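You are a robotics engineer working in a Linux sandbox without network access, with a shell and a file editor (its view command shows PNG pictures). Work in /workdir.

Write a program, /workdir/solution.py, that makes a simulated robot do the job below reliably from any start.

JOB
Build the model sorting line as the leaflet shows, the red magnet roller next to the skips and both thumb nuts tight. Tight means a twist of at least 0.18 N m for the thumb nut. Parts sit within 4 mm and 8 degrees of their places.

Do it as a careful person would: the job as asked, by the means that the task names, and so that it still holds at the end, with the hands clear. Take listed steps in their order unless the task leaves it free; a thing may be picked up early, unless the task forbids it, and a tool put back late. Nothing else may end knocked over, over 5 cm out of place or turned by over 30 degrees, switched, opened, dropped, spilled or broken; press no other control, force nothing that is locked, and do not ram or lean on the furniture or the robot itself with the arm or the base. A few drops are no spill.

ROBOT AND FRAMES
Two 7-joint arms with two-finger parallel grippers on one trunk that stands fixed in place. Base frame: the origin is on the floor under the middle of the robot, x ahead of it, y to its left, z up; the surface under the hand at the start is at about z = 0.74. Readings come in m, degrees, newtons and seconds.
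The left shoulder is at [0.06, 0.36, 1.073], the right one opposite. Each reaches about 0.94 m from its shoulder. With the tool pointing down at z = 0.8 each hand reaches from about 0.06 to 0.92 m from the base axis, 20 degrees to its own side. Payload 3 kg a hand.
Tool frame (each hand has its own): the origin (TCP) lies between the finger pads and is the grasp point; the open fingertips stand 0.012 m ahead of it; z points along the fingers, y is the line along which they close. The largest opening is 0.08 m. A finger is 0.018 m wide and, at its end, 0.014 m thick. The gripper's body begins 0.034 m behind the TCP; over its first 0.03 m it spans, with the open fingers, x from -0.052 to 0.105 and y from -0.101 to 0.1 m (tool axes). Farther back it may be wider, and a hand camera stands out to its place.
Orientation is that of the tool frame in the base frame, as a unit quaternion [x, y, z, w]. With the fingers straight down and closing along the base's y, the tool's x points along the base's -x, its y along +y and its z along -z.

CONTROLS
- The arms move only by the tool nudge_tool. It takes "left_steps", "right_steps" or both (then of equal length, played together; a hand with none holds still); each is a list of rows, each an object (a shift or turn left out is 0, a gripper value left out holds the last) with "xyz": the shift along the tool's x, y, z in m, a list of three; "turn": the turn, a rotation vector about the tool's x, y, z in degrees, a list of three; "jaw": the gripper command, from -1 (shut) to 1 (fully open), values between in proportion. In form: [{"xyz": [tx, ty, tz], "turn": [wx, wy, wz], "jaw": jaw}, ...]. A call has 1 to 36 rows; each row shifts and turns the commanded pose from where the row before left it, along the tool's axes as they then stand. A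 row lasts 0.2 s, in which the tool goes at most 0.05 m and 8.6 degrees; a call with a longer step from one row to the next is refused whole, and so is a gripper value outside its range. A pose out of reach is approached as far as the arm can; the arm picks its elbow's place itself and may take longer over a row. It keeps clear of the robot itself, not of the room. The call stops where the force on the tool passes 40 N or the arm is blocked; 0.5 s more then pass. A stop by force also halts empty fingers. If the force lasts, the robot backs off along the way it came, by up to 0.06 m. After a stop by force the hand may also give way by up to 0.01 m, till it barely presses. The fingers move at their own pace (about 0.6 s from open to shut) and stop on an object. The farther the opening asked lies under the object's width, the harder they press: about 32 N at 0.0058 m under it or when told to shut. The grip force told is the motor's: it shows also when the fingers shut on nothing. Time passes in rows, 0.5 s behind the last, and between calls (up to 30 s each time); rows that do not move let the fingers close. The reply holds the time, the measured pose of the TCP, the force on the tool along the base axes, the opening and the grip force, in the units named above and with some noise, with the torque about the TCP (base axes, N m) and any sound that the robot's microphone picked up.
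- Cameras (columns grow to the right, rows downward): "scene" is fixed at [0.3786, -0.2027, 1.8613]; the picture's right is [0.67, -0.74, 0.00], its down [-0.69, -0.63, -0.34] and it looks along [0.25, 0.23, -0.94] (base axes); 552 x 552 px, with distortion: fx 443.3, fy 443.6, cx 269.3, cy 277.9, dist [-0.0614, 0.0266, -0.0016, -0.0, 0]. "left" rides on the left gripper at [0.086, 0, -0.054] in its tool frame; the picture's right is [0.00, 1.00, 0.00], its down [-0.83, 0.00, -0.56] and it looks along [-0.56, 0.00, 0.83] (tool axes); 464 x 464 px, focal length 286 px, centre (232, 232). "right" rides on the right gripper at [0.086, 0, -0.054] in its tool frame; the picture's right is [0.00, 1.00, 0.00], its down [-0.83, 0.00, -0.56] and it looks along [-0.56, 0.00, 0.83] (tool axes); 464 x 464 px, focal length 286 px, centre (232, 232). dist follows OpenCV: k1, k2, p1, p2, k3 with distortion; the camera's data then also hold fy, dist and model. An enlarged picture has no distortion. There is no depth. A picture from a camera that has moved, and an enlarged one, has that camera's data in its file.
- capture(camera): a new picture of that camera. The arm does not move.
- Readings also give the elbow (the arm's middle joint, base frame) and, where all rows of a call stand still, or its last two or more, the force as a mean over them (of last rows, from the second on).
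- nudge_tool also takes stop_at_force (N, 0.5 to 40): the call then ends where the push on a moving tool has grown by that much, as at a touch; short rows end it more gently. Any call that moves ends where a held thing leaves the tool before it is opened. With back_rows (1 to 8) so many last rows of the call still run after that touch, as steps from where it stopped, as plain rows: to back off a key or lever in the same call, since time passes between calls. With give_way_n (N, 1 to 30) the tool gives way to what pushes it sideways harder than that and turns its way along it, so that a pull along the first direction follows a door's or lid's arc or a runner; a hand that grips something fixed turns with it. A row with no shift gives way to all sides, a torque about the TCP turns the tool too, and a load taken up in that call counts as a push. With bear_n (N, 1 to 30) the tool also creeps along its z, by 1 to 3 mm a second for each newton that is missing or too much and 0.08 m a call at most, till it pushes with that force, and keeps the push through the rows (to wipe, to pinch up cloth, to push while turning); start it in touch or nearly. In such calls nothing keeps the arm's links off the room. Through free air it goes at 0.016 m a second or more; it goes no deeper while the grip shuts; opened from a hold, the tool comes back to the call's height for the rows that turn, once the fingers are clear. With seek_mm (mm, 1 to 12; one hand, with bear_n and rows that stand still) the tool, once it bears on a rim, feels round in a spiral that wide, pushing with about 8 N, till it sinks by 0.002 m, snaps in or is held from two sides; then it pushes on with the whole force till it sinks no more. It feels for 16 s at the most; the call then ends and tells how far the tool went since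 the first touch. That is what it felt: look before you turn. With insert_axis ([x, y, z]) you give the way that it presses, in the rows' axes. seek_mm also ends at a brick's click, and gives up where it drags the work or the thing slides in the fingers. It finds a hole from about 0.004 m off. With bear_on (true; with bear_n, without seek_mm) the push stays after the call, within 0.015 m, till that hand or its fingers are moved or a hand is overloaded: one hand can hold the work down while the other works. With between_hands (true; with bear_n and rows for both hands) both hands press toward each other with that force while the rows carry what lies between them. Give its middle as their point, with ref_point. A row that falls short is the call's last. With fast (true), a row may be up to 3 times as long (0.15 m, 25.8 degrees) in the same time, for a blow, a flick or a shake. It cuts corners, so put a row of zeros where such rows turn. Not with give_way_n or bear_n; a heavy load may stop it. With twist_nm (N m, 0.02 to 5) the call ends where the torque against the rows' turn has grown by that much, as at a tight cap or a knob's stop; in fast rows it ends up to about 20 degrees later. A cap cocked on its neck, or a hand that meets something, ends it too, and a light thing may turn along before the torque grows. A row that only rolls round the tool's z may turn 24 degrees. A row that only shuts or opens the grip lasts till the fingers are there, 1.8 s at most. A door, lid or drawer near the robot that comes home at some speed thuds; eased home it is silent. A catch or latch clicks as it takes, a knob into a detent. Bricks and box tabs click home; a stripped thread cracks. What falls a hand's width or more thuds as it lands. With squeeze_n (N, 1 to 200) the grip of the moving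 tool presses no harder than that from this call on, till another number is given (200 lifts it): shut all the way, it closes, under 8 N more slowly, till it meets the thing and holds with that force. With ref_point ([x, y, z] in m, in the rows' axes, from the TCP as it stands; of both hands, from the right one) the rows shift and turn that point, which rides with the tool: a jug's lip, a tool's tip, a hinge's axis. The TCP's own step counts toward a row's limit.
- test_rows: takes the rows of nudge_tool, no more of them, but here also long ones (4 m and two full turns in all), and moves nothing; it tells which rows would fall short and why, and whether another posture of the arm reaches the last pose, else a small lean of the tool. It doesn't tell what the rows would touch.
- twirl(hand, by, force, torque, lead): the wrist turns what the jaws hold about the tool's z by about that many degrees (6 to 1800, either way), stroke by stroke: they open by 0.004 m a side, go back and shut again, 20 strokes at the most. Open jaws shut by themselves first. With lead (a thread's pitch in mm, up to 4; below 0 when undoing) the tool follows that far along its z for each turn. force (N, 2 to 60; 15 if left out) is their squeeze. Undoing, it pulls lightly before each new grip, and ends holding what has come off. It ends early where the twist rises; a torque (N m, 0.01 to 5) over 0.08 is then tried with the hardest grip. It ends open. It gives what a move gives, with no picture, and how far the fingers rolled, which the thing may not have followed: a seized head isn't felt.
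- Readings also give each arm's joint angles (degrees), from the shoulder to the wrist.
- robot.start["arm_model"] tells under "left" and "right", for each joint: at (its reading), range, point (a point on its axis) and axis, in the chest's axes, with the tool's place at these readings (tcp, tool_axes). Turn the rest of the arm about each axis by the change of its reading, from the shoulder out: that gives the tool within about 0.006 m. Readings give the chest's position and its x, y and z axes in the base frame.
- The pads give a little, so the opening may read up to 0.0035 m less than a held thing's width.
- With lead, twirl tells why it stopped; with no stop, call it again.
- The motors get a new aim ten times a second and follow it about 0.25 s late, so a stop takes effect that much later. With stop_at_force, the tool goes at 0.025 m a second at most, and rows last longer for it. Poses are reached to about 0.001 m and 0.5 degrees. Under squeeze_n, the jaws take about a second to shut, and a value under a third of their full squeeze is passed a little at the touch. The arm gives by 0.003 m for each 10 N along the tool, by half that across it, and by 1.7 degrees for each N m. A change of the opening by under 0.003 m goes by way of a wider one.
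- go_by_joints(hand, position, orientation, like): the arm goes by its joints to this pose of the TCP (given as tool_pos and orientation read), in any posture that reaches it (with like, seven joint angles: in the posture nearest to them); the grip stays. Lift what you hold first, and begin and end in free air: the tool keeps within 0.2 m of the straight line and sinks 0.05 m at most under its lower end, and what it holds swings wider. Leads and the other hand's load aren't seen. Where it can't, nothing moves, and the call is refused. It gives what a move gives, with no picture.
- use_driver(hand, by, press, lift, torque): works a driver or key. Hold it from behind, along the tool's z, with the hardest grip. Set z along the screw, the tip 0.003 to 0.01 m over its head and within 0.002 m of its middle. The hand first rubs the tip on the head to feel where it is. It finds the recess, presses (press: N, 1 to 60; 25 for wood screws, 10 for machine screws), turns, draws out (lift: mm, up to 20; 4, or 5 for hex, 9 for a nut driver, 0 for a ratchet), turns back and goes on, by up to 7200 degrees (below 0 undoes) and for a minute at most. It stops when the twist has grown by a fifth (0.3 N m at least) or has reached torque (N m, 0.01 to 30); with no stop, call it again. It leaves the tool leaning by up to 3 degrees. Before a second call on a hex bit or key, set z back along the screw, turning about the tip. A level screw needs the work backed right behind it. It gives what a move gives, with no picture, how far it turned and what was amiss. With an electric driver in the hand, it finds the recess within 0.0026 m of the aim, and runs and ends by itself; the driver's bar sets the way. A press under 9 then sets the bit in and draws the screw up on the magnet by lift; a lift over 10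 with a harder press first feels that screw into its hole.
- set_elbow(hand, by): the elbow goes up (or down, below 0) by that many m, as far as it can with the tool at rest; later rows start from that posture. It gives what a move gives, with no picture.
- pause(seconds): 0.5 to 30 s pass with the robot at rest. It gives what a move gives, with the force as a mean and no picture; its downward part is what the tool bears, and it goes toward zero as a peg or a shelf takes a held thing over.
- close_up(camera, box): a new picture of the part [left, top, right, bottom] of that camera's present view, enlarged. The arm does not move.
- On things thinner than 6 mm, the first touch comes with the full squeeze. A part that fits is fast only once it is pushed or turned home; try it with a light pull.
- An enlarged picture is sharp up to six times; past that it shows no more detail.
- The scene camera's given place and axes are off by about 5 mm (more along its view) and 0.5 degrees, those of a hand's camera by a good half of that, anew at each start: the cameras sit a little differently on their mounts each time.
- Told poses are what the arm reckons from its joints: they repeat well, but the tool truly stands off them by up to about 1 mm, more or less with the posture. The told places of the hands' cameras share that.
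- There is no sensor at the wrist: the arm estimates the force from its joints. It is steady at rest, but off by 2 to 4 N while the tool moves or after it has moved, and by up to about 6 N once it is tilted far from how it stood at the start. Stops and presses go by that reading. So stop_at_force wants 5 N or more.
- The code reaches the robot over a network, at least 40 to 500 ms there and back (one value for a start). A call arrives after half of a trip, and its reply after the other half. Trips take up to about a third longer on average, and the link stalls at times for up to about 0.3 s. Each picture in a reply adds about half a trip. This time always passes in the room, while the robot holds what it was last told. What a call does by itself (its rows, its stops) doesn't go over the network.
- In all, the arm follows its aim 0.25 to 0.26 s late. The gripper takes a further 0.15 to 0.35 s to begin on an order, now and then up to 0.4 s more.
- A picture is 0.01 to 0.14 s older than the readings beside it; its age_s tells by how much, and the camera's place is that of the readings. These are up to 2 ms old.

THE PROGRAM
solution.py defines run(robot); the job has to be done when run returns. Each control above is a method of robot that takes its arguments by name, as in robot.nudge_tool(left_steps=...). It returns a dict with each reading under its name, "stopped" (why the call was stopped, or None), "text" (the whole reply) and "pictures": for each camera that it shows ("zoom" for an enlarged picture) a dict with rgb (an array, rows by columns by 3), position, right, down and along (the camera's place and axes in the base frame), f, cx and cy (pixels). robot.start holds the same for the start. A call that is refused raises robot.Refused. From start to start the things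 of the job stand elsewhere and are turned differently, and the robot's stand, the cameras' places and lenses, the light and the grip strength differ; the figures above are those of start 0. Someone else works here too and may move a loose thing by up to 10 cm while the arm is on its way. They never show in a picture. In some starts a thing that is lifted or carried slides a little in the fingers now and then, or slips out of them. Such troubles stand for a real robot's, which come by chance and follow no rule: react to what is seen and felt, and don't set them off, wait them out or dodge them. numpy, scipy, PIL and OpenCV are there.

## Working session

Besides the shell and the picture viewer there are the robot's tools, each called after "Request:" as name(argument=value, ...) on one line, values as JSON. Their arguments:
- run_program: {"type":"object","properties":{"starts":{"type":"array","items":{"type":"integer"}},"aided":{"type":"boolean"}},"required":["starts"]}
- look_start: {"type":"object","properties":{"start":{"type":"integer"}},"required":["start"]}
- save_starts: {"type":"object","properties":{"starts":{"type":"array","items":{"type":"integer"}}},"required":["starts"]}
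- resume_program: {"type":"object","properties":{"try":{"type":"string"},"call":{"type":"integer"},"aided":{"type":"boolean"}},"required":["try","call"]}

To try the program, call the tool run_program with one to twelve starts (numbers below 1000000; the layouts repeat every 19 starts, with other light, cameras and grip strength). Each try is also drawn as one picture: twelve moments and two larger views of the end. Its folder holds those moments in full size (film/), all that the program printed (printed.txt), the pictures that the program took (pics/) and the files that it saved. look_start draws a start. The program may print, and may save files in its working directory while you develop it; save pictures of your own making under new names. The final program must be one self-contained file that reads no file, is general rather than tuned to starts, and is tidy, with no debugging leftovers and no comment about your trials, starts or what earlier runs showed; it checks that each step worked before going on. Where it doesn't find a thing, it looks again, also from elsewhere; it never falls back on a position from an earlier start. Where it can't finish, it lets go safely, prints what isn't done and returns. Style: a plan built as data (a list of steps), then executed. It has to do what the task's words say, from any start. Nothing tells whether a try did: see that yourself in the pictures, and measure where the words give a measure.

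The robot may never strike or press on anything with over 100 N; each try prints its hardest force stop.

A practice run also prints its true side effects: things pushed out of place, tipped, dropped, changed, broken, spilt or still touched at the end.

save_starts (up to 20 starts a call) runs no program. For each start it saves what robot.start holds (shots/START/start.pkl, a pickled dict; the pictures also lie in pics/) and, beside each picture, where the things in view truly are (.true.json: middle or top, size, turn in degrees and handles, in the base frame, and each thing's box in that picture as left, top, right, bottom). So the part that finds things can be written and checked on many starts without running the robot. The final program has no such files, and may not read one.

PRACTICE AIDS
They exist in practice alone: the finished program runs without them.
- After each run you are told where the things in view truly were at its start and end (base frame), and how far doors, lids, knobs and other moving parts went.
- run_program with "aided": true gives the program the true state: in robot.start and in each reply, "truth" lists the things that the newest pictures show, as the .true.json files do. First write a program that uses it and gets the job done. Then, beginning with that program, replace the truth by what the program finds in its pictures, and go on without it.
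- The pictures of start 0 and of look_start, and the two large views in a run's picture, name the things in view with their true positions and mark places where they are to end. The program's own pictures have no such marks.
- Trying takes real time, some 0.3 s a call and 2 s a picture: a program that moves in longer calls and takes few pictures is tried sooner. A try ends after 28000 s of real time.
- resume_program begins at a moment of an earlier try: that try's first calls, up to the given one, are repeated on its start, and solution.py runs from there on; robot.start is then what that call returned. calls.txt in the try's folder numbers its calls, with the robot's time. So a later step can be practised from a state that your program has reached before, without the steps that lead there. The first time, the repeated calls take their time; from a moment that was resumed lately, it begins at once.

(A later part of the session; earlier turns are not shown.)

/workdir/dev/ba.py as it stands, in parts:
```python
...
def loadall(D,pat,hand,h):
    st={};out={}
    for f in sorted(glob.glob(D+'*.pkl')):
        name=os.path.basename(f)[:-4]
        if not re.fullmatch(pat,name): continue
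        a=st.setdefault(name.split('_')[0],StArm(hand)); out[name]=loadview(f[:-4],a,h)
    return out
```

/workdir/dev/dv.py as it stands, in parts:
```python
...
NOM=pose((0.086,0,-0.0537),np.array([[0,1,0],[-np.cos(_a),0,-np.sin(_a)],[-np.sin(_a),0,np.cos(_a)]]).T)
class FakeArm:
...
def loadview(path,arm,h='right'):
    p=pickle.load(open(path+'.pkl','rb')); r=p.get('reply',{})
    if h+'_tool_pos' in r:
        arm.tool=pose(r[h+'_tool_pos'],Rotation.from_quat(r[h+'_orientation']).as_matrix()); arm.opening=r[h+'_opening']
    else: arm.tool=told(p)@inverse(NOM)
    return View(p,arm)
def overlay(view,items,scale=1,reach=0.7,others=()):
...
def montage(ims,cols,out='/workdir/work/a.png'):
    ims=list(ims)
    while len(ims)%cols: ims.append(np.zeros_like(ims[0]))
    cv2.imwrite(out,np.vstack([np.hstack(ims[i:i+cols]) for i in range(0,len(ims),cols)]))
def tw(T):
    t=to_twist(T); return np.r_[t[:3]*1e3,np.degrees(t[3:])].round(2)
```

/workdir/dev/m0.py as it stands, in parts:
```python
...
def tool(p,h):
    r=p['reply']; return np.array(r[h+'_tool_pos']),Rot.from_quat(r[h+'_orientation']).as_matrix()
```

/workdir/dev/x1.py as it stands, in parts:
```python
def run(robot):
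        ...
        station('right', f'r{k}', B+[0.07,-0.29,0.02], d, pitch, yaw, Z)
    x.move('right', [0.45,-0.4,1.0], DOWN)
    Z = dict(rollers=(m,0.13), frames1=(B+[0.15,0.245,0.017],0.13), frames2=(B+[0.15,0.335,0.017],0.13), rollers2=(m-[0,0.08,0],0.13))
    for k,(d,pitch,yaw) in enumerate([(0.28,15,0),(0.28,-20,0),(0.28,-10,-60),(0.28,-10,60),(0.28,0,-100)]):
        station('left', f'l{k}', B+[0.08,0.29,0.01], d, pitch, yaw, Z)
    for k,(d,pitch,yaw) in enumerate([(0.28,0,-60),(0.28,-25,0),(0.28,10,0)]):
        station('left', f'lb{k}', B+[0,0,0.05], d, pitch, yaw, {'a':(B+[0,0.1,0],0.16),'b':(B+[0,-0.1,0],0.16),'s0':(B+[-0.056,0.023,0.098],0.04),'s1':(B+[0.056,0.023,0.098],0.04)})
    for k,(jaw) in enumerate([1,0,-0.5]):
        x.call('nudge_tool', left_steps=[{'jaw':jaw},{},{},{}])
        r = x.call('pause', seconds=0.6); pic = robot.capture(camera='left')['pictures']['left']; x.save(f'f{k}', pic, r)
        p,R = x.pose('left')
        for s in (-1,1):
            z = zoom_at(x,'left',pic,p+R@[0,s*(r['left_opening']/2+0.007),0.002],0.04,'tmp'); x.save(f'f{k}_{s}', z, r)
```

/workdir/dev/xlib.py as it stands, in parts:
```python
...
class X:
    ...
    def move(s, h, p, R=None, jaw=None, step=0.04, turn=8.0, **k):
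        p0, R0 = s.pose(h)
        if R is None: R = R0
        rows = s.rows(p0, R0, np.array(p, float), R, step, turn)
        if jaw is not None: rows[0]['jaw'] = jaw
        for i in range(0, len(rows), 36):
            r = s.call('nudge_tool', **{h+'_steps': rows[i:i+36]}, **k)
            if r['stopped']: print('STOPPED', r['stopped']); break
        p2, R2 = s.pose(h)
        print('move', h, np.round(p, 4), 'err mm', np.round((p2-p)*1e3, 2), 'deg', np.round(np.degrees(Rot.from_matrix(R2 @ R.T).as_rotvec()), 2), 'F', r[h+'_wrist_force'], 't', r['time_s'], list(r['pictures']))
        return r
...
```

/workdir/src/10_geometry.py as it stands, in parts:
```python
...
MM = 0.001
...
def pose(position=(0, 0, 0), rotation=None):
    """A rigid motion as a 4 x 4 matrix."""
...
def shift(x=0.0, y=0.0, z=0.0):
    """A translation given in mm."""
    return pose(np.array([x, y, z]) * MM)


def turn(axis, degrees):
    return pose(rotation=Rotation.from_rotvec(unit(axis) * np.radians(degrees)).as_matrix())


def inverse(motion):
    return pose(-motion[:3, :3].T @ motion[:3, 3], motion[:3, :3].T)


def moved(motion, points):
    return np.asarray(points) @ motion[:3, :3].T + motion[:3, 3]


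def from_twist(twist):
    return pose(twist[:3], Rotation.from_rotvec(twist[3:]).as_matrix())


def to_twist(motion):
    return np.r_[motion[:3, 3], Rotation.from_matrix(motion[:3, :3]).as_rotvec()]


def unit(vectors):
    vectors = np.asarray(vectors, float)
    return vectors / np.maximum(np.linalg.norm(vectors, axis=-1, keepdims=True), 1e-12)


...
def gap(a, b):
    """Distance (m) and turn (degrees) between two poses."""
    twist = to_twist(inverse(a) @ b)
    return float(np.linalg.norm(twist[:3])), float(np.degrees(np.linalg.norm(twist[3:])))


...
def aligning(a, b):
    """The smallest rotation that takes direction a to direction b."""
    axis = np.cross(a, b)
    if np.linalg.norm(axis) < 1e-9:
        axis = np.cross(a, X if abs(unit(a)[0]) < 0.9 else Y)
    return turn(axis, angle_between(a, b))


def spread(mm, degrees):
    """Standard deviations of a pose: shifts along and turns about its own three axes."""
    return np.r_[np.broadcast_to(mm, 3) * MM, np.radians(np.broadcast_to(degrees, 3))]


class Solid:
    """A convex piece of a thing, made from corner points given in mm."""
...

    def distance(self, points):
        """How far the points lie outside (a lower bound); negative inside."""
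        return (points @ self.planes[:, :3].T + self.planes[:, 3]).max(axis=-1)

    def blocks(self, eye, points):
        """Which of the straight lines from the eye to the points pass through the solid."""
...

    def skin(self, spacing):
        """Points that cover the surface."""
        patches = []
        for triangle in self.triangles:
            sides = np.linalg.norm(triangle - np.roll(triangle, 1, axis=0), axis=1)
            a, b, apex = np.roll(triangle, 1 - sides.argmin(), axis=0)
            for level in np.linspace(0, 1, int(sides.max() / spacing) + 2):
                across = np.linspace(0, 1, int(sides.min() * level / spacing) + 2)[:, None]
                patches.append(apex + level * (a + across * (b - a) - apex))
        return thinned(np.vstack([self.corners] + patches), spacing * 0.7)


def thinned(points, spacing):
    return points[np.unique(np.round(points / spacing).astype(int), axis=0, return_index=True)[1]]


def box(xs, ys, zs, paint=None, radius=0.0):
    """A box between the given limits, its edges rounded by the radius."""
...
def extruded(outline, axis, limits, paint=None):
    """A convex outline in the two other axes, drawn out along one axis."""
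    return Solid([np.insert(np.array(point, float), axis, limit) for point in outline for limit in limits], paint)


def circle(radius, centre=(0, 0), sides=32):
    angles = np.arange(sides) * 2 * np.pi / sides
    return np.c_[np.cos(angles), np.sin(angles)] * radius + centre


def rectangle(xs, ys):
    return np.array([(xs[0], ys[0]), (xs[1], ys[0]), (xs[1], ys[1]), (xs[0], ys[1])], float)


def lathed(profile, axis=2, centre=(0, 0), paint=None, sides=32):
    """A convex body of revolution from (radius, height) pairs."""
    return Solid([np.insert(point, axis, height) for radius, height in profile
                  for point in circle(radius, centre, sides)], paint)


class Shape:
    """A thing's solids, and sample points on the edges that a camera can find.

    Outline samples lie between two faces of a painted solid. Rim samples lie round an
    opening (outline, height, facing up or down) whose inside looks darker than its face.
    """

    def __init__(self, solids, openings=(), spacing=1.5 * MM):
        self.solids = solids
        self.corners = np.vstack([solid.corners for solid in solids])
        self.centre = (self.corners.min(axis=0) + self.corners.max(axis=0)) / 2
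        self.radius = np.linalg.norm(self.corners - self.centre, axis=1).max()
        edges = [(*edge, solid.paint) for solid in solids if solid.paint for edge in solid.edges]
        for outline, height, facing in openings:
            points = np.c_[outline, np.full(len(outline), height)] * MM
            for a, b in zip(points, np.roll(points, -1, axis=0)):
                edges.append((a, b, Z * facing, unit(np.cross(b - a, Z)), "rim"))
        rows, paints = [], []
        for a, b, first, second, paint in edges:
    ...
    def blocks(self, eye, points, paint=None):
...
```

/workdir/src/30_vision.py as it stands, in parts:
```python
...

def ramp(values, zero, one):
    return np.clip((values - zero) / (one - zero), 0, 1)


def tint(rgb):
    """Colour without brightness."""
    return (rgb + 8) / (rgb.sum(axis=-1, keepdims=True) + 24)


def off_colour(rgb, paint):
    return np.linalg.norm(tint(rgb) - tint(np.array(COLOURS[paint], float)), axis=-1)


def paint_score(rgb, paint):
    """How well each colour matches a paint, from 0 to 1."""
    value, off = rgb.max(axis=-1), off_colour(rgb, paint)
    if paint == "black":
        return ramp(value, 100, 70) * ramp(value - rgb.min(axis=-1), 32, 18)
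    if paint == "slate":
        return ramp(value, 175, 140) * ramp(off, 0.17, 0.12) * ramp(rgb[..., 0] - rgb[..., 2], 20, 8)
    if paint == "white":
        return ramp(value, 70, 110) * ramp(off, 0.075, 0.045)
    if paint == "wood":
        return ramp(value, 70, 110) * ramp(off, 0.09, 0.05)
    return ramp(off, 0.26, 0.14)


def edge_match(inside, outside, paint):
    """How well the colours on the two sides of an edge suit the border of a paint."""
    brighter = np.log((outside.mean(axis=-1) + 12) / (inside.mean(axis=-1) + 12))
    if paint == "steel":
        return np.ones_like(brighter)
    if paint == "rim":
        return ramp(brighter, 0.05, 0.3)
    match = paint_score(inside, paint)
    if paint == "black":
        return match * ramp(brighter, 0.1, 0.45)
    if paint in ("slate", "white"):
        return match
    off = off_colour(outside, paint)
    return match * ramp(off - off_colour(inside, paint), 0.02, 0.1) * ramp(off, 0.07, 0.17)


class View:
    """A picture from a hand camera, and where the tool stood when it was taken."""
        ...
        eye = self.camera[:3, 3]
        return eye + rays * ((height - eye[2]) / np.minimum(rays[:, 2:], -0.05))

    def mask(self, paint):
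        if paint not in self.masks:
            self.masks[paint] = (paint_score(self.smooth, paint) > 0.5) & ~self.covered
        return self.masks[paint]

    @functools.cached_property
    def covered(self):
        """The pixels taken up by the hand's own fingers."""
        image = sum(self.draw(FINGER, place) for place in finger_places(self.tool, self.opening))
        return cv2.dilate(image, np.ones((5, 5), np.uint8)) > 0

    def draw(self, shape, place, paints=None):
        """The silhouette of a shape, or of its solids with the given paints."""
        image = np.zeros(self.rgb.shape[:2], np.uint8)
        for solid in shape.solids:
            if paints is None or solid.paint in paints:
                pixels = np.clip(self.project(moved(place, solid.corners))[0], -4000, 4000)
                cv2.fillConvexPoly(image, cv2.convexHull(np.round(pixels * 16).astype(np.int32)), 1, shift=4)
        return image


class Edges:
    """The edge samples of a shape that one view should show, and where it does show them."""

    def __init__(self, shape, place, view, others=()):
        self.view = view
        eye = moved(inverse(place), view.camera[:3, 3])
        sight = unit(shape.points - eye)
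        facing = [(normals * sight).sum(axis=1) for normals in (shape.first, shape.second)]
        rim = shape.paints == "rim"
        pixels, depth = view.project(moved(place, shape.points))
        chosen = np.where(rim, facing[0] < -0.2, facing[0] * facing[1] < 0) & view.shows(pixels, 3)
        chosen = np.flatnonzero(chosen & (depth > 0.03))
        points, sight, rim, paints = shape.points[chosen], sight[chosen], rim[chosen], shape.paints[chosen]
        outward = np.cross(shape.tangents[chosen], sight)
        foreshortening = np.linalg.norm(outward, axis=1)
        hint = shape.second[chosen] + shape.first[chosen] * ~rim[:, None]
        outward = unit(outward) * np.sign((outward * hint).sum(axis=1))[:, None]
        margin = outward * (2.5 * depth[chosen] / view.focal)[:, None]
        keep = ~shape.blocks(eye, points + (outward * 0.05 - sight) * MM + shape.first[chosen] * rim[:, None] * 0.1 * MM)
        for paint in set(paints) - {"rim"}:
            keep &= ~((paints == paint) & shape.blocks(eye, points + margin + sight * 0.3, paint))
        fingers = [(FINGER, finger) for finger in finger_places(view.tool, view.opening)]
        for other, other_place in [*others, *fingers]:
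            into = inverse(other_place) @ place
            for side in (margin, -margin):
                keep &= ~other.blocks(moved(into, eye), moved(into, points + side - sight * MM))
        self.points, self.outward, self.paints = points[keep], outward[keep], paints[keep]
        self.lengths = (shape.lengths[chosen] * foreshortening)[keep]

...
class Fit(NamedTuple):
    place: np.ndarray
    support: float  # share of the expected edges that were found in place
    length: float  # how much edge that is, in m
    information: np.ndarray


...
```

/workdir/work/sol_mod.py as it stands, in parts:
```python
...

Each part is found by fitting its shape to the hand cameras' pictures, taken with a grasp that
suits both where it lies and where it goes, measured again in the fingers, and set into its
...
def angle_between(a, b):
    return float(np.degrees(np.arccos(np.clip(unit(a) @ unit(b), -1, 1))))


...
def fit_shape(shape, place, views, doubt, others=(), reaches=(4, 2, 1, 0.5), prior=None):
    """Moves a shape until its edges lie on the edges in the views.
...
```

```bash
cd /workdir/src; python3 - <<'E'
s=open('10_geometry.py').read()
s=s.replace('''def spread(mm, degrees):''','''def lifted(motion, mm):
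    return shift(z=mm) @ motion


def wrapped(degrees):
    return (degrees + 180) % 360 - 180


def ramp(values, zero, one):
    return np.clip((values - zero) / (one - zero), 0, 1)


def spread(mm, degrees):''')
s=s.replace('''    def skin(self, spacing):
        """Points that cover the surface."""
        patches = []
''','''    @functools.cached_property
    def skin(self):
        """Points that cover the surface."""
        patches, spacing = [], 3 * MM
''')
s=s.replace('''        return thinned(np.vstack([self.corners] + patches), spacing * 0.7)


def thinned(points, spacing):
    return points[np.unique(np.round(points / spacing).astype(int), axis=0, return_index=True)[1]]
''','''        points = np.vstack([self.corners] + patches)
        return points[np.unique(np.round(points / (0.7 * spacing)).astype(int), axis=0, return_index=True)[1]]
''')
s=s.replace('''    def distance(self, points):
        """How far the points lie outside (a lower bound); negative inside."""
        return (points @ self.planes[:, :3].T + self.planes[:, 3]).max(axis=-1)

''','')
s=s.replace('''    @functools.cached_property
    def skin(self):
        return np.vstack([solid.skin(3 * MM) for solid in self.solids])

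    def distance(self, points):
        return np.min([solid.distance(points) for solid in self.solids], axis=0)

''','')
s=s.replace('''    opening (outline, height, facing up or down) whose inside looks darker than its face.
    """

    def __init__(self, solids, openings=(), spacing=1.5 * MM):
        self.solids = solids
''','''    opening (outline, height, facing up or down) whose inside looks darker than its face.
    A hollow thing has a body of its own, which the fingers have to keep clear of.
    """

    def __init__(self, solids, openings=(), body=None, spacing=1.5 * MM):
        self.solids, self.body = solids, body or solids
''')
s=s.rstrip()+'''


class Obstacles:
    """Placed shapes that a moving one is to keep clear of."""

    def __init__(self, items):
        solids = [(solid, place) for shape, place in items for solid in shape.body]
        self.planes = [solid.planes @ inverse(place) for solid, place in solids]
        corners = [moved(place, solid.corners) for solid, place in solids]
        self.low = np.array([points.min(axis=0) for points in corners]).reshape(-1, 3)
        self.high = np.array([points.max(axis=0) for points in corners]).reshape(-1, 3)

    def clearance(self, items, enough):
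        """The least gap (m) to the placed shapes, counted up to enough."""
        least = enough
        for solid, place in ((solid, place) for shape, place in items for solid in shape.body):
            corners = moved(place, solid.corners)
            near = (self.low < corners.max(axis=0) + least) & (self.high > corners.min(axis=0) - least)
            near = np.flatnonzero(near.all(axis=1))
            skin = moved(place, solid.skin) if len(near) else None
            for index in near:
                points = skin[((skin > self.low[index] - least) & (skin < self.high[index] + least)).all(axis=1)]
                if len(points):
                    planes = self.planes[index]
                    least = min(least, (points @ planes[:, :3].T + planes[:, 3]).max(axis=1).min())
                if least <= 0:
                    return 0.0
        return least


'''
open('10_geometry.py','w').write(s)
E
cat > 20_shapes.py <<'E'
# ---------------------------------------------------------------------------
# The gripper and the kit (sizes in mm)
# ---------------------------------------------------------------------------

COLOURS = {
    "blue": (22, 52, 112), "teal": (10, 125, 120), "green": (45, 120, 30), "yellow": (200, 155, 10),
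    "orange": (215, 105, 12), "red": (190, 35, 25), "black": (30, 30, 30), "white": (180, 166, 147),
    "slate": (80, 87, 92), "wood": (194, 160, 109),
}

DOWN = np.diag([-1.0, 1.0, -1.0, 1.0])
NOMINAL_MOUNT = shift(86, 0, -53.7) @ turn(Y, -34.22) @ turn(Z, 90)
WIDEST = 80 * MM

PAD_SIDE = [(side * x, z) for side in (-1, 1) for x, z in ((9, -5), (9, 8), (8.4, 10.1), (7, 11.5), (5, 12))]
PAD = Shape([extruded(PAD_SIDE, 1, (0, 9.5), "black")], spacing=0.7 * MM)
FINGER = Shape([
    extruded(PAD_SIDE, 1, (0, 14)),
    Solid([(x, y, z) for half, ys, z in ((9.5, (8, 14), -4), (10.5, (13, 25.5), -25), (10.5, (13, 25.5), -35))
           for x in (-half, half) for y in ys]),
])
HAND = Shape([
    box((-20, 20), (-103, 103), (-108, -34)),
    box((-52, -20), (-17, 17), (-81, -43)),
    extruded([(110, -67), (95, -46), (72, -61), (87, -82)], 1, (-13, 13)),
    extruded([(20, -102), (20, -90), (80, -66), (84, -76)], 1, (-5, 5)),
    box((-45, 45), (-105, 105), (-152, -105)),
    lathed([(46, -105), (65, -150), (65, -290)], sides=12),
])


def fingers(tool, opening):
    return [(FINGER, tool @ turn(Z, side) @ pose(Y * opening / 2)) for side in (0, 180)]


# The base's own frame lies in the middle of its top, with y toward the chute's end.
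SLOT_X, SLOT_Y, SKIP_X, SKIP_Y, CHUTE_Y, STUD_X, STUD_Y = 34, 7, 33, -125, 129, 56, 25
RECESS, STUD_TOP, BOARD_TOP, TABLE_TOP = 10, 107.7, -15, -23
NOTCH_PITCH, NOTCH_FLOOR, FRAME_TOP, PILLAR_TOP, BRIDGE_TOP = 36, 45, 56, 85, 8
SIDES = (1, -1)

BASE = Shape(
    [box((-72, 72), (-155, 155), (BOARD_TOP, 0), "slate")]
    + [lathed([(3, 0), (3, STUD_TOP - 1.5), (1.7, STUD_TOP)], centre=(side * STUD_X, STUD_Y), paint="steel", sides=24)
       for side in SIDES],
    [(rectangle((-4.5, 4.5), (-90.6, 90.6)) + (side * SLOT_X, SLOT_Y), 0, 1) for side in SIDES]
    + [(rectangle((-28, 28), (-23, 23)) + (side * SKIP_X, SKIP_Y), 0, 1) for side in SIDES]
    + [(rectangle((-15.55, 15.55), (-15.55, 15.55)) + (0, CHUTE_Y), 0, 1)],
    spacing=2.5 * MM)

# The kit's board holds the base between stops, so its holders have fixed places in that frame.
TABLE = Shape([box((-450, 450), (-800, 800), (TABLE_TOP - 30, TABLE_TOP))])
BOARD = Shape([box((-91, 210), (-393, 407), (TABLE_TOP, BOARD_TOP))])
HOLDERS = Shape(
    [box(xs, ys, (BOARD_TOP, top)) for xs, ys, top in (
        ((106, 195), (193, 391), -3), ((-12, -4), (190, 393), 0), ((54, 62), (190, 393), 0),
        ((136, 187), (-243, -192), -5), ((6, 14), (-382, -338), -7), ((76, 84), (-382, -338), -7))]
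    + [box((x * 50, x * 81), (y * 135, y * 164), (BOARD_TOP, -7)) for x in SIDES for y in SIDES])
LEAFLET = Shape([extruded([(228, TABLE_TOP), (228, -18), (262, 0), (385, 245), (440, TABLE_TOP)], 1, (-160, 235))])


class Grasp(NamedTuple):
    tool: np.ndarray  # the tool's pose in the part's frame
    width: float
    cost: float


def pinches(points, closing, width, approach=-Z, cost=0.0, pitches=(0, 12, 25, 38, 47)):
    """Grasps at the points, either way round and pitched about the line on which the fingers close."""
    axes = np.c_[np.cross(closing, approach), closing, approach]
    return [Grasp(pose(np.array(point) * MM, axes) @ turn(Z, flip) @ shift(z=4) @ turn(Y, pitch) @ shift(z=-4),
                  width * MM, cost + abs(pitch) / 40)
            for point in points for flip in (0, 180) for pitch in sorted({*pitches, *(-p for p in pitches)})]


def turns(axis, count, centre=(0, 0, 0)):
    return [shift(*centre) @ turn(axis, 360 * k / count) @ inverse(shift(*centre)) for k in range(count)]


class Kind:
    """A kind of part: how it looks, may lie and may be held.

    Twins are the motions that leave it looking the same, rests the directions in its own
    frame that may point up, and spindle is the axis of a round part.
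    """

    def __init__(self, name, shape, twins, rests, grasps, spindle=None):
        self.name, self.shape, self.twins, self.grasps, self.spindle = name, shape, twins, grasps, spindle
        self.paint = shape.solids[0].paint
        self.rests = [unit(up) for up in rests]

    def resting(self, attitude, spot):
        """The part's pose, turned so, with its middle over the spot and its lowest point as high."""
        middle, lowest = moved(attitude, self.shape.centre), moved(attitude, self.shape.corners)[:, 2].min()
        return pose(spot - np.r_[middle[:2], lowest]) @ attitude

    def righted(self, place):
        """The same pose; a round part that is lying is rolled so that its z or y faces up."""
        if self.spindle is None or abs(place[2, :3] @ self.spindle) > 0.9:
            return place
        up = place[2, :3] - self.spindle * (place[2, :3] @ self.spindle)
        return place @ aligning(Y if self.spindle @ Z else Z, up)

    def nearest_twin(self, place, aim):
        """The twin of the aim that lies closest to a pose."""
        aim = min((aim @ twin for twin in self.twins), key=lambda twin: gap(twin, place)[1])
        if self.spindle is not None:
            aim = aim @ from_twist(np.r_[0, 0, 0, self.spindle * (to_twist(inverse(aim) @ place)[3:] @ self.spindle)])
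        return aim

    def doubt(self, mm, degrees):
        return spread(mm, degrees * (1 if self.spindle is None else 1.001 - self.spindle))


def frame_shape():
    cuts = [-90] + [k * NOTCH_PITCH + side * 3.75 for k in range(-2, 3) for side in (-1, 1)] + [90]
    teeth = []
    for a, b in zip(cuts[::2], cuts[1::2]):
        tops = [(y - np.sign(y - (a + b) / 2) * 1.9 * (abs(y) < 90), FRAME_TOP) for y in (a, b)]
        outline = tops + [(y, z) for y in (a, b) for z in (NOTCH_FLOOR - 1, FRAME_TOP - 2.5)]
        teeth.append(extruded(outline, 0, (-3.85, 3.85), "blue"))
    return Shape([box((-3.85, 3.85), (-90, 90), (0, NOTCH_FLOOR), "blue")] + teeth, spacing=1 * MM)


def roller(name, paint):
    drum = lathed([(9.1, -28), (10, -27.1), (10, 27.1), (9.1, 28)], 0, paint=paint)
    axles = [lathed([(2.8, side * 28), (2.8, side * 41)], 0, paint="steel", sides=16) for side in SIDES]
    grasps = pinches([(0, 0, 3.5), (6, 0, 3.5)], Y, 20, pitches=(0, 12)) + pinches([(-6, 0, 3.5)], Y, 20, pitches=(0, 12))
    return Kind(name, Shape([drum] + axles), [a @ b for a in turns(X, 36) for b in turns(Z, 2)], [Z], grasps, X)


def skip(name, paint):
    levels = ((25.2, 20.4, 2.6, 0), (26.75, 21.9, 4.2, 1.6), (27.1, 22, 4.2, 39.3), (26.4, 21.3, 3.5, 40))
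    hull = Solid([(*(point + np.sign(point.round(6)) * (a - radius, b - radius)), z) for a, b, radius, z in levels
                  for point in moved(turn(Z, 9), np.c_[circle(radius, sides=20), np.zeros(20)])[:, :2]], paint)
    walls = ([box((side * 24.2, side * 27), (-22, 22), (0, 40)) for side in SIDES]
             + [box((-27, 27), (side * 19.3, side * 22), (0, 40)) for side in SIDES] + [box((-27, 27), (-22, 22), (0, 3))])
    grasps = (pinches([(0, 0, 36)], Y, 44) + pinches([(0, 0, 36)], X, 54)
              + pinches([(0, 20.65, 37)], Y, 2.7, cost=0.3, pitches=(0, 12, 25))
              + pinches([(25.6, 0, 37)], X, 2.8, cost=0.3, pitches=(0, 12, 25)))
    return Kind(name, Shape([hull], [(rectangle((-24.2, 24.2), (-19.3, 19.3)), 40, 1)], walls + []),
                turns(Z, 2), [Z, X, Y, -Z], grasps)


FRAME = Kind("side frame", frame_shape(), turns(Z, 2), [Z, X],
             [grasp for y in (18, 45, 54, 64) for grasp in pinches([(0, y, 48)], X, 8, cost=y / 200, pitches=(0, 12))])
ROLLER, MAGNET_ROLLER = roller("black roller", "black"), roller("red magnet roller", "red")
YELLOW_SKIP, GREEN_SKIP = skip("yellow skip", "yellow"), skip("green skip", "green")
CHUTE = Kind(
    "feed chute",
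    Shape([box((-14.9, 14.9), (-14.9, 14.9), (0, 62.5), "orange", 1),
           extruded([(25.8, 62.3), (25.8, 86), (-29.7, 63.8), (-29.7, 62.3)], 0, (-22, 22), "orange")]
          + [extruded([(25.8, 62.3), (25.8, 98.7), (-29.7, 77), (-29.7, 62.3)], 0, (side * 22, side * 25), "orange")
             for side in SIDES]),
    turns(Z, 1), [Z, (1, 0, 0.16), (-1, 0, 0.16), (0, -1, 0.17), (0, 1, 0.24), (0, 0.39, -1)],
    pinches([(0, 2, 79), (0, 12, 82)], X, 50))
PILLAR = Kind(
    "pillar",
    Shape([lathed([(10, 0), (10, PILLAR_TOP)], paint="white")],
          [(circle(3.5, sides=16), PILLAR_TOP, 1), (circle(3.5, sides=16), 0, -1)]),
    [a @ b for a in turns(Z, 24) for b in turns(X, 2, (0, 0, PILLAR_TOP / 2))], [Z, Y],
    pinches([(0, 0, 81)], X, 20), Z)
BRIDGE = Kind(
    "camera bridge",
    Shape([box((-70, 70), (-12.9, 12.9), (0, BRIDGE_TOP), "teal"), box((-17, 17), (-12, 12), (BRIDGE_TOP, 26), "black", 3),
           lathed([(7, 0), (7, -4), (6, -5)], paint="black", sides=24)],
          [(circle(3.85, (side * STUD_X, 0), 16), height, facing) for side in SIDES
           for height, facing in ((BRIDGE_TOP, 1), (0, -1))]),
    turns(Z, 2), [Z, Y, (0.3, 0, -1)],
    pinches([(0, 0, 22)], Y, 24) + pinches([(0, 0, 22)], X, 34))
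NUT = Kind(
    "thumb nut",
    Shape([lathed([(15, 4.5), (15, 16)], paint="black", sides=12), lathed([(7, 0), (7, 4.5)], paint="black", sides=24)],
          [(circle(3.35, sides=16), 16, 1)], spacing=1 * MM),
    turns(Z, 12), [Z, (0.55, 0.15, 0.82), (0.97, 0.26, 0), -Z],
    pinches([(0, 0, 14)], turn(Z, 15)[:3, 1], 29))


E
python3 - <<'E'
s=open('/workdir/src/20_shapes.py').read()
s=s.replace("walls + [])","walls)")
open('/workdir/src/20_shapes.py','w').write(s)
s=open('/workdir/src/30_vision.py').read()
a=s.index('def ramp'); b=s.index('class Edges')
s=s[:a]+'''def tint(rgb):
    """Colour without brightness."""
    return (rgb + 8) / (rgb.sum(axis=-1, keepdims=True) + 24)


def off_colour(rgb, paint):
    return np.linalg.norm(tint(rgb) - tint(np.array(COLOURS[paint], float)), axis=-1)


def painted(rgb, paint):
    """Which colours are clearly those of a paint."""
    value = rgb.max(axis=-1)
    chroma, warmth = value - rgb.min(axis=-1), (rgb[..., 0] + 8) / (rgb[..., 2] + 8)
    if paint == "black":
        return (value < 66) & (chroma < 10 + value * 0.25)
    if paint == "slate":
        return (value > 45) & (value < 135) & (warmth < 0.96) & (warmth > 0.65)
    off = off_colour(rgb, paint)
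    if paint == "white":
        return (value > 80) & (warmth > 1.1) & (warmth < 1.43) & (off < 0.06)
    rivals = np.min([off_colour(rgb, other) for other in COLOURS if other != paint], axis=0)
    return (off <= rivals) & (off < (0.06 if paint == "wood" else 0.2))


def paint_score(rgb, paint):
    """How well each colour could be a paint in light, shade or sheen, from 0 to 1."""
    value, off = rgb.max(axis=-1), off_colour(rgb, paint)
    if paint == "black":
        return ramp(value, 105, 75) * ramp(value - rgb.min(axis=-1), 45, 28)
    if paint == "slate":
        return ramp(value, 165, 130) * ramp(off, 0.17, 0.12) * ramp(rgb[..., 0] - rgb[..., 2], 22, 10)
    if paint == "white":
        return ramp(value, 55, 90) * ramp(off, 0.085, 0.055)
    return ramp(off, 0.26, 0.14)


def edge_match(inside, outside, paint):
    """How well the colours on the two sides of an edge suit the border of a paint."""
    brighter = np.log((outside.mean(axis=-1) + 12) / (inside.mean(axis=-1) + 12))
    if paint == "steel":
        return np.ones_like(brighter)
    if paint == "rim":
        return ramp(brighter, 0.05, 0.3)
    match = paint_score(inside, paint)
    if paint == "black":
        return match * ramp(brighter, 0.1, 0.45)
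    if paint in ("slate", "white"):
        return match
    off = off_colour(outside, paint)
    return match * ramp(off - off_colour(inside, paint), 0.02, 0.1) * ramp(off, 0.07, 0.17)


class View:
    """A picture from a hand camera, its colours balanced by a gain, and where the tool stood."""

    def __init__(self, picture, arm, gain):
        self.smooth = cv2.GaussianBlur(np.asarray(picture["rgb"], np.float32), (0, 0), 0.8) * np.float32(gain)
        self.size = np.array(self.smooth.shape[1::-1])
        self.focal = float(picture["f"])
        self.middle = np.array([picture["cx"], picture["cy"]], float) - 0.5
        self.arm, self.tool = arm, arm.tool
        self.fingers = fingers(arm.tool, arm.opening)
        self.mask = functools.cache(lambda paint: painted(self.smooth, paint))

    @property
    def camera(self):
        return self.tool @ self.arm.mount

    def project(self, points):
        """Pixels and depths of base-frame points."""
        local = moved(inverse(self.camera), points)
        depth = np.maximum(local[..., 2], 1e-3)
        return local[..., :2] / depth[..., None] * self.focal + self.middle, depth

    def shows(self, pixels, margin=0):
        return np.all((pixels >= margin) & (pixels <= self.size - 1 - margin), axis=-1)

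    def on_level(self, pixel, height):
        """Where the ray through a pixel meets a level plane."""
        ray, eye = self.camera[:3, :3] @ np.r_[(pixel - self.middle) / self.focal, 1], self.camera[:3, 3]
        return eye + ray * (height - eye[2]) / min(ray[2], -0.05)

    def draw(self, items, paint=None, grow=0):
        """The silhouette of placed shapes, or of their solids of one paint."""
        image = np.zeros(self.size[::-1], np.uint8)
        for solid, place in ((solid, place) for shape, place in items for solid in shape.solids):
            if paint is None or solid.paint == paint:
                pixels, depth = self.project(moved(place, solid.corners))
                if depth.max() > 0.01:
                    outline = cv2.convexHull(np.round(np.clip(pixels, -4000, 4000) * 16).astype(np.int32))
                    cv2.fillConvexPoly(image, outline, 1, shift=4)
        return cv2.dilate(image, np.ones((2 * grow + 1,) * 2, np.uint8)) > 0

    def cover(self, shape, place, others):
        """Of a shape's painted surface: the share that this view could show, and the share of that found painted."""
        paint, eye = shape.solids[0].paint, self.camera[:3, 3]
        points = np.vstack([solid.skin[::3] for solid in shape.solids if solid.paint == paint])
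        points = moved(place, points[~shape.blocks(moved(inverse(place), eye),
                                                   points + unit(moved(inverse(place), eye) - points) * 0.5 * MM)])
        pixels = self.project(points)[0]
        visible = self.shows(pixels) & ~hidden(eye, points + unit(eye - points) * MM, [*others, *self.fingers])
        if not visible.any():
            return 0.0, 0.0
        columns, rows = np.round(pixels[visible]).astype(int).T
        return visible.mean(), self.mask(paint)[rows, columns].mean()


def hidden(eye, points, items):
    """Which points lie behind one of the placed shapes."""
    result = np.zeros(len(points), bool)
    for shape, place in items:
        result |= shape.blocks(moved(inverse(place), eye), moved(inverse(place), points))
    return result


'''+s[b:]
old=s[s.index("        fingers = [(FINGER"):s.index("        self.points, self.outward, self.paints = ")]
s=s.replace(old,'''        for side in (margin, -margin):
            keep &= ~hidden(view.camera[:3, 3], moved(place, points + side - sight * MM), [*others, *view.fingers])
''')
s=s.replace("    information: np.ndarray\n","    information: np.ndarray  # how firmly they fix the pose, in the shape's frame\n")
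s+='''def likely_places(kind, view, free, pixel, level):
    """The best few matches of a part's silhouette to the free pixels of its paint round a pixel."""
    shape, matches = kind.shape, []
    spot = view.on_level(pixel, level + 15 * MM)
    spot[2] = level
    votes = np.where(view.draw(view.fingers, grow=2), 0.4, free).astype(np.float32)
    margin = int(np.clip(1.3 * shape.radius * view.focal / view.project(spot)[1], 10, 120))
    votes = cv2.copyMakeBorder(votes, *[margin] * 4, cv2.BORDER_CONSTANT, value=0.4)
    for attitude in attitudes(kind):
        place = kind.resting(attitude, spot)
        silhouette = view.draw([(shape, place)], kind.paint).astype(np.uint8)
        wider = cv2.dilate(silhouette, np.ones((7, 7), np.uint8))
        left, top, width, height = cv2.boundingRect(wider)
        if silhouette.sum() < 30:
            continue
        ring = wider - silhouette
        template = (silhouette / silhouette.sum() - ring / ring.sum())[top:top + height, left:left + width]
        window = votes[top:top + height + 2 * margin, left:left + width + 2 * margin]
        _, score, _, corner = cv2.minMaxLoc(cv2.matchTemplate(window, template.astype(np.float32), cv2.TM_CCORR))
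        middle = moved(place, shape.centre)
        found = view.on_level(view.project(middle)[0] + corner - margin, middle[2])
        matches.append((score, pose(found - middle) @ place))
    chosen = []
    for score, place in sorted(matches, key=lambda match: -match[0]):
        if score < 0.45 or len(chosen) == 4:
            break
        if all(gap(kind.nearest_twin(other, place), other)[1] > 25 for other in chosen):
            chosen.append(place)
    return chosen


@functools.cache
def attitudes(kind):
    """The ways in which a part may lie, leaving out those that look alike."""
    step, found = (6 if kind.shape.radius > 65 * MM else 10), []
    twins = np.array(kind.twins)[:, :3, :3]
    for up, yaw in itertools.product(kind.rests, range(0, 360, step)):
        attitude = turn(Z, yaw) @ aligning(up, Z)
        alike = [np.einsum("ij,kij->k", other[:3, :3], attitude[:3, :3] @ twins).max() for other in found]
        if max(alike, default=0) < 1 + 2 * np.cos(np.radians(step * 0.8)):
            found.append(attitude)
    return found


'''
open('/workdir/src/30_vision.py','w').write(s)
E
cd ../dev; python3 - <<'E'
s=open('dv.py').read()
s=s.replace("    return View(p,arm)","    return mkview(p,arm)\ndef mkview(p,arm,gain=1):\n    v=View(p,arm,gain); v.rgb=np.asarray(p['rgb']); v.opening=arm.opening; return v")
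open('dv.py','w').write(s)
E
python3 -c "
from dv import *
print(tw(inverse(NOM)@NOMINAL_MOUNT))
import time
for k in (FRAME,ROLLER,YELLOW_SKIP,CHUTE,PILLAR,BRIDGE,NUT):
    t=time.time();print(k.name,len(attitudes(k)),len(k.grasps),len(k.twins),round(time.time()-t,2))
"
```

```text
[ 0.  0. -0. -0. -0. -0.]
side frame 90 24 2 0.05
black roller 18 18 72 0.01
yellow skip 108 56 2 0.07
feed chute 216 36 1 0.19
pillar 19 18 48 0.01
camera bridge 150 36 2 0.11
thumb nut 78 18 12 0.06
```

```bash
cd /workdir/src; sed -i 's/\[Z, Y, (0.3, 0, -1)\]/[Z, Y, -Z]/' 20_shapes.py
cat > 40_arm.py <<'E'
# ---------------------------------------------------------------------------
# One arm, with its gripper and camera
# ---------------------------------------------------------------------------

class Setback(Exception):
    """Something did not go as planned; the step may be tried again."""


class Arm:
    def __init__(self, robot, name):
        self.robot, self.name = robot, name
        self.side = 1 if name == "left" else -1
        self.mount, self.gain, self.held = NOMINAL_MOUNT, np.ones(3), None
        self.read(robot.start)
        model = robot.start["arm_model"][name]
        joints, tool_z = np.array(model["point"]), self.tool[:3, 2]
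        self.shoulder = np.array(robot.start["chest position"]) + joints[0] @ np.array(robot.start["chest axes"])
        self.stretch = np.linalg.norm(joints[3] - joints[0]) + np.linalg.norm(joints[4] - joints[3])
        self.tool_length = (model["tcp"] - joints[4]) @ tool_z
        self.wrist_offset = np.linalg.norm(np.cross(model["tcp"] - joints[4], tool_z))
        self.roll_sign = np.sign(model["axis"][6] @ tool_z)
        self.roll_middle, self.roll_span = np.mean(model["range"][6]), np.ptp(model["range"][6]) / 2

    def read(self, reply):
        def reading(name):
            return reply[f"{self.name}_{name}"]

        self.tool = pose(reading("tool_pos"), Rotation.from_quat(reading("orientation")).as_matrix())
        self.opening, self.roll = reading("opening"), reading("joint angles")[6]
        self.force, self.torque = np.array(reading("wrist_force")), np.array(reading("torque"))

    def call(self, control, **arguments):
        try:
            reply = getattr(self.robot, control)(**arguments)
        except self.robot.Refused as refusal:
            raise Setback(f"{control} was refused: {refusal}") from refusal
        self.read(reply)
        return reply

    # -- reach ----------------------------------------------------------------

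    def posture(self, tool):
        """Reach to spare (m), the wrist's roll and the wrist's bearing from the shoulder (degrees) at a pose."""
        to_shoulder = self.shoulder - moved(tool, -Z * self.tool_length)
        x, y, z = to_shoulder @ tool[:3, :3]
        spare = self.stretch - np.hypot(np.hypot(x, y) - self.wrist_offset, z)
        roll = self.roll_middle + wrapped(-self.roll_sign * np.degrees(np.arctan2(y, x)) - self.roll_middle)
        return spare, roll, np.degrees(np.arctan2(-to_shoulder[1], -to_shoulder[0]))

    def strain(self, tool):
        """0 for an easy pose, more for an awkward one, infinite for one out of reach."""
        spare, roll, _ = self.posture(tool)
        to_stop = self.roll_span - abs(roll - self.roll_middle)
        if spare < 3 * MM or to_stop < 10 or tool[1, 3] * self.side < -0.22:
            return np.inf
        return 1.5 * ramp(spare, 18 * MM, 0) + ramp(to_stop, 35, 10) + abs(roll) / 900

    def sweep(self, start, goal):
        """Poses from start to goal along a straight line, turning the way that the wrist can."""
        swings = [aligning(-Z, tool[:3, 2]) for tool in (start, goal)]
        levelled = [inverse(swing) @ tool @ DOWN for swing, tool in zip(swings, (start, goal))]
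        yaws = [np.degrees(np.arctan2(tool[1, 0], tool[0, 0])) for tool in levelled]
        _, roll, bearing = np.subtract(self.posture(goal), (0, self.roll, self.posture(start)[2]))
        rough = bearing - self.roll_sign * roll
        yaw = rough + wrapped(yaws[1] - yaws[0] - rough)
        swings = [to_twist(swing) for swing in swings]
        offset = goal[:3, 3] - start[:3, 3]
        count = 1 + int(max(np.linalg.norm(offset) / 0.02, (abs(yaw) + angle_between(start[:3, 2], goal[:3, 2])) / 6))
        return [pose(start[:3, 3] + offset * part) @ from_twist(swings[0] + (swings[1] - swings[0]) * part)
                @ turn(Z, yaws[0] + yaw * part) @ DOWN for part in np.arange(1, count + 1) / count]

    # -- motion ---------------------------------------------------------------

    def glide(self, poses, step=25, opening=None, **limits):
        """Goes through the poses in rows of at most step mm, and says why it was stopped, if it was."""
        rows, here = [], self.tool
        for goal in poses:
            distance, angle = gap(here, goal)
            count = 1 + int(max(distance / (step * MM), angle / min(8, step)))
            start, twist = here, to_twist(inverse(here) @ goal)
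            for part in np.arange(1, count + 1) / count:
                there = start @ from_twist(twist * part)
                row, here = to_twist(inverse(here) @ there), there
                rows.append({"xyz": row[:3].tolist(), "turn": np.degrees(row[3:]).tolist()})
        if opening is not None:
            rows[0]["jaw"] = min(1.0, 2 * opening / WIDEST - 1)
        rows += [{}, {}]
        for first in range(0, len(rows), 36):
            reply = self.call("nudge_tool", **{f"{self.name}_steps": rows[first:first + 36]}, **limits)
            if reply["stopped"]:
                return reply["stopped"]
        return None

    def move(self, poses, within=1.5, step=25, opening=None):
        """Goes through free air, and corrects the last pose until it is met within so many mm."""
        for _ in range(4):
            stopped = self.glide(poses, step, opening)
            if stopped:
                raise Setback(f"the {self.name} arm was stopped: {stopped}")
            poses, opening = poses[-1:], None
            distance, angle = gap(self.tool, poses[0])
            if distance < within * MM and angle < max(within, 0.4):
                return
        if distance > 5 * MM or angle > 4:
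            raise Setback(f"the {self.name} arm does not reach its pose")

    def set_jaws(self, opening):
        rows = [{"jaw": min(1.0, 2 * opening / WIDEST - 1)}, {}, {}, {}]
        self.call("nudge_tool", **{f"{self.name}_steps": rows})

    # -- camera ---------------------------------------------------------------

    def look(self):
        """The whole view, balanced on the wood of the board where enough of it shows."""
        picture = self.robot.capture(camera=self.name)["pictures"][self.name]
        view = View(picture, self, self.gain)
        wood = view.smooth[view.mask("wood")]
        if len(wood) > 3000:
            self.gain = self.gain * COLOURS["wood"] / np.median(wood, axis=0)
        return View(picture, self, self.gain)

    def close_up(self, view, points):
        """An enlarged picture of the part of the view round the points, exposed like the view."""
        pixels = np.clip(view.project(points)[0], 0, view.size)
        half = int(np.clip(np.ptp(pixels, axis=0).max() * 0.55 + 8, 39, view.size.min() / 2))
        if half > 0.36 * view.size.min():
            return view
        middle = (pixels.min(axis=0) + pixels.max(axis=0)) / 2
        left, top = (int(value) - half for value in np.clip(middle, half, view.size - half))
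        box_px = [left, top, left + 2 * half, top + 2 * half]
        picture = self.robot.close_up(camera=self.name, box=box_px)["pictures"]["zoom"]
        exposure = view.smooth[top:top + 2 * half, left:left + 2 * half].mean() / (picture["rgb"] * self.gain).mean()
        return View(picture, self, self.gain * exposure)


def viewpoint(point, distance, pitch, yaw):
    """The tool pose whose camera faces a point; at a pitch of 0 the fingers hang straight down."""
    attitude = turn(Z, yaw) @ turn(Y, pitch) @ DOWN
    return pose(point) @ attitude @ pose(-moved(NOMINAL_MOUNT, Z * distance))


E
cat > ../dev/t_calib.py <<'E'
from ba import *
def padfit(v):
    v.fingers=[];out=[]
    for _,pl in fingers(v.tool,v.opening):
        if v.shows(v.project(pl[:3,3])[0],20):
            f=fit_shape(PAD,pl,[v],spread(3,0.05),reaches=(3,2,1,.5,.5)); out.append((pl,f))
    return out
D='/workdir/runs/006_start5/'
h=FakeArm();h.mount=NOM@from_twist(np.r_[.4e-3,1.16e-3,-1.58e-3,np.radians([-.01,-.03,.09])]);V=loadall(D,r'f\d\S*',h,'left')
ims=[]
for n,v in V.items():
    r=padfit(v)
    for pl,f in r: print(n,round(f.support,2),((moved(inverse(v.tool),f.place[:3,3])-moved(inverse(v.tool),pl[:3,3]))*1e3).round(2))
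    ims.append(overlay(v,[(PAD,f.place) for _,f in r]))
montage(ims,5)
E
cd ../dev; python3 t_calib.py
```

```text
f0 0.8 [-1.15  0.31  1.07]
f0 0.95 [-1.39 -1.26  1.41]
f0_-1 0.77 [-0.13 -0.58  0.37]
f0_1 0.77 [-1.8   0.66  2.08]
f1 0.81 [-1.13 -0.    1.  ]
f1 0.81 [-0.93 -0.75  0.95]
f1_-1 0.78 [ 0.1  -0.4   0.21]
f1_1 0.79 [-0.35 -0.25  0.47]
f2 0.84 [-1.08 -0.11  0.93]
f2 0.86 [-0.86 -0.68  0.82]
f2_-1 0.8 [ 0.28 -0.41  0.06]
f2_1 0.81 [-0.29 -0.28  0.42]
```

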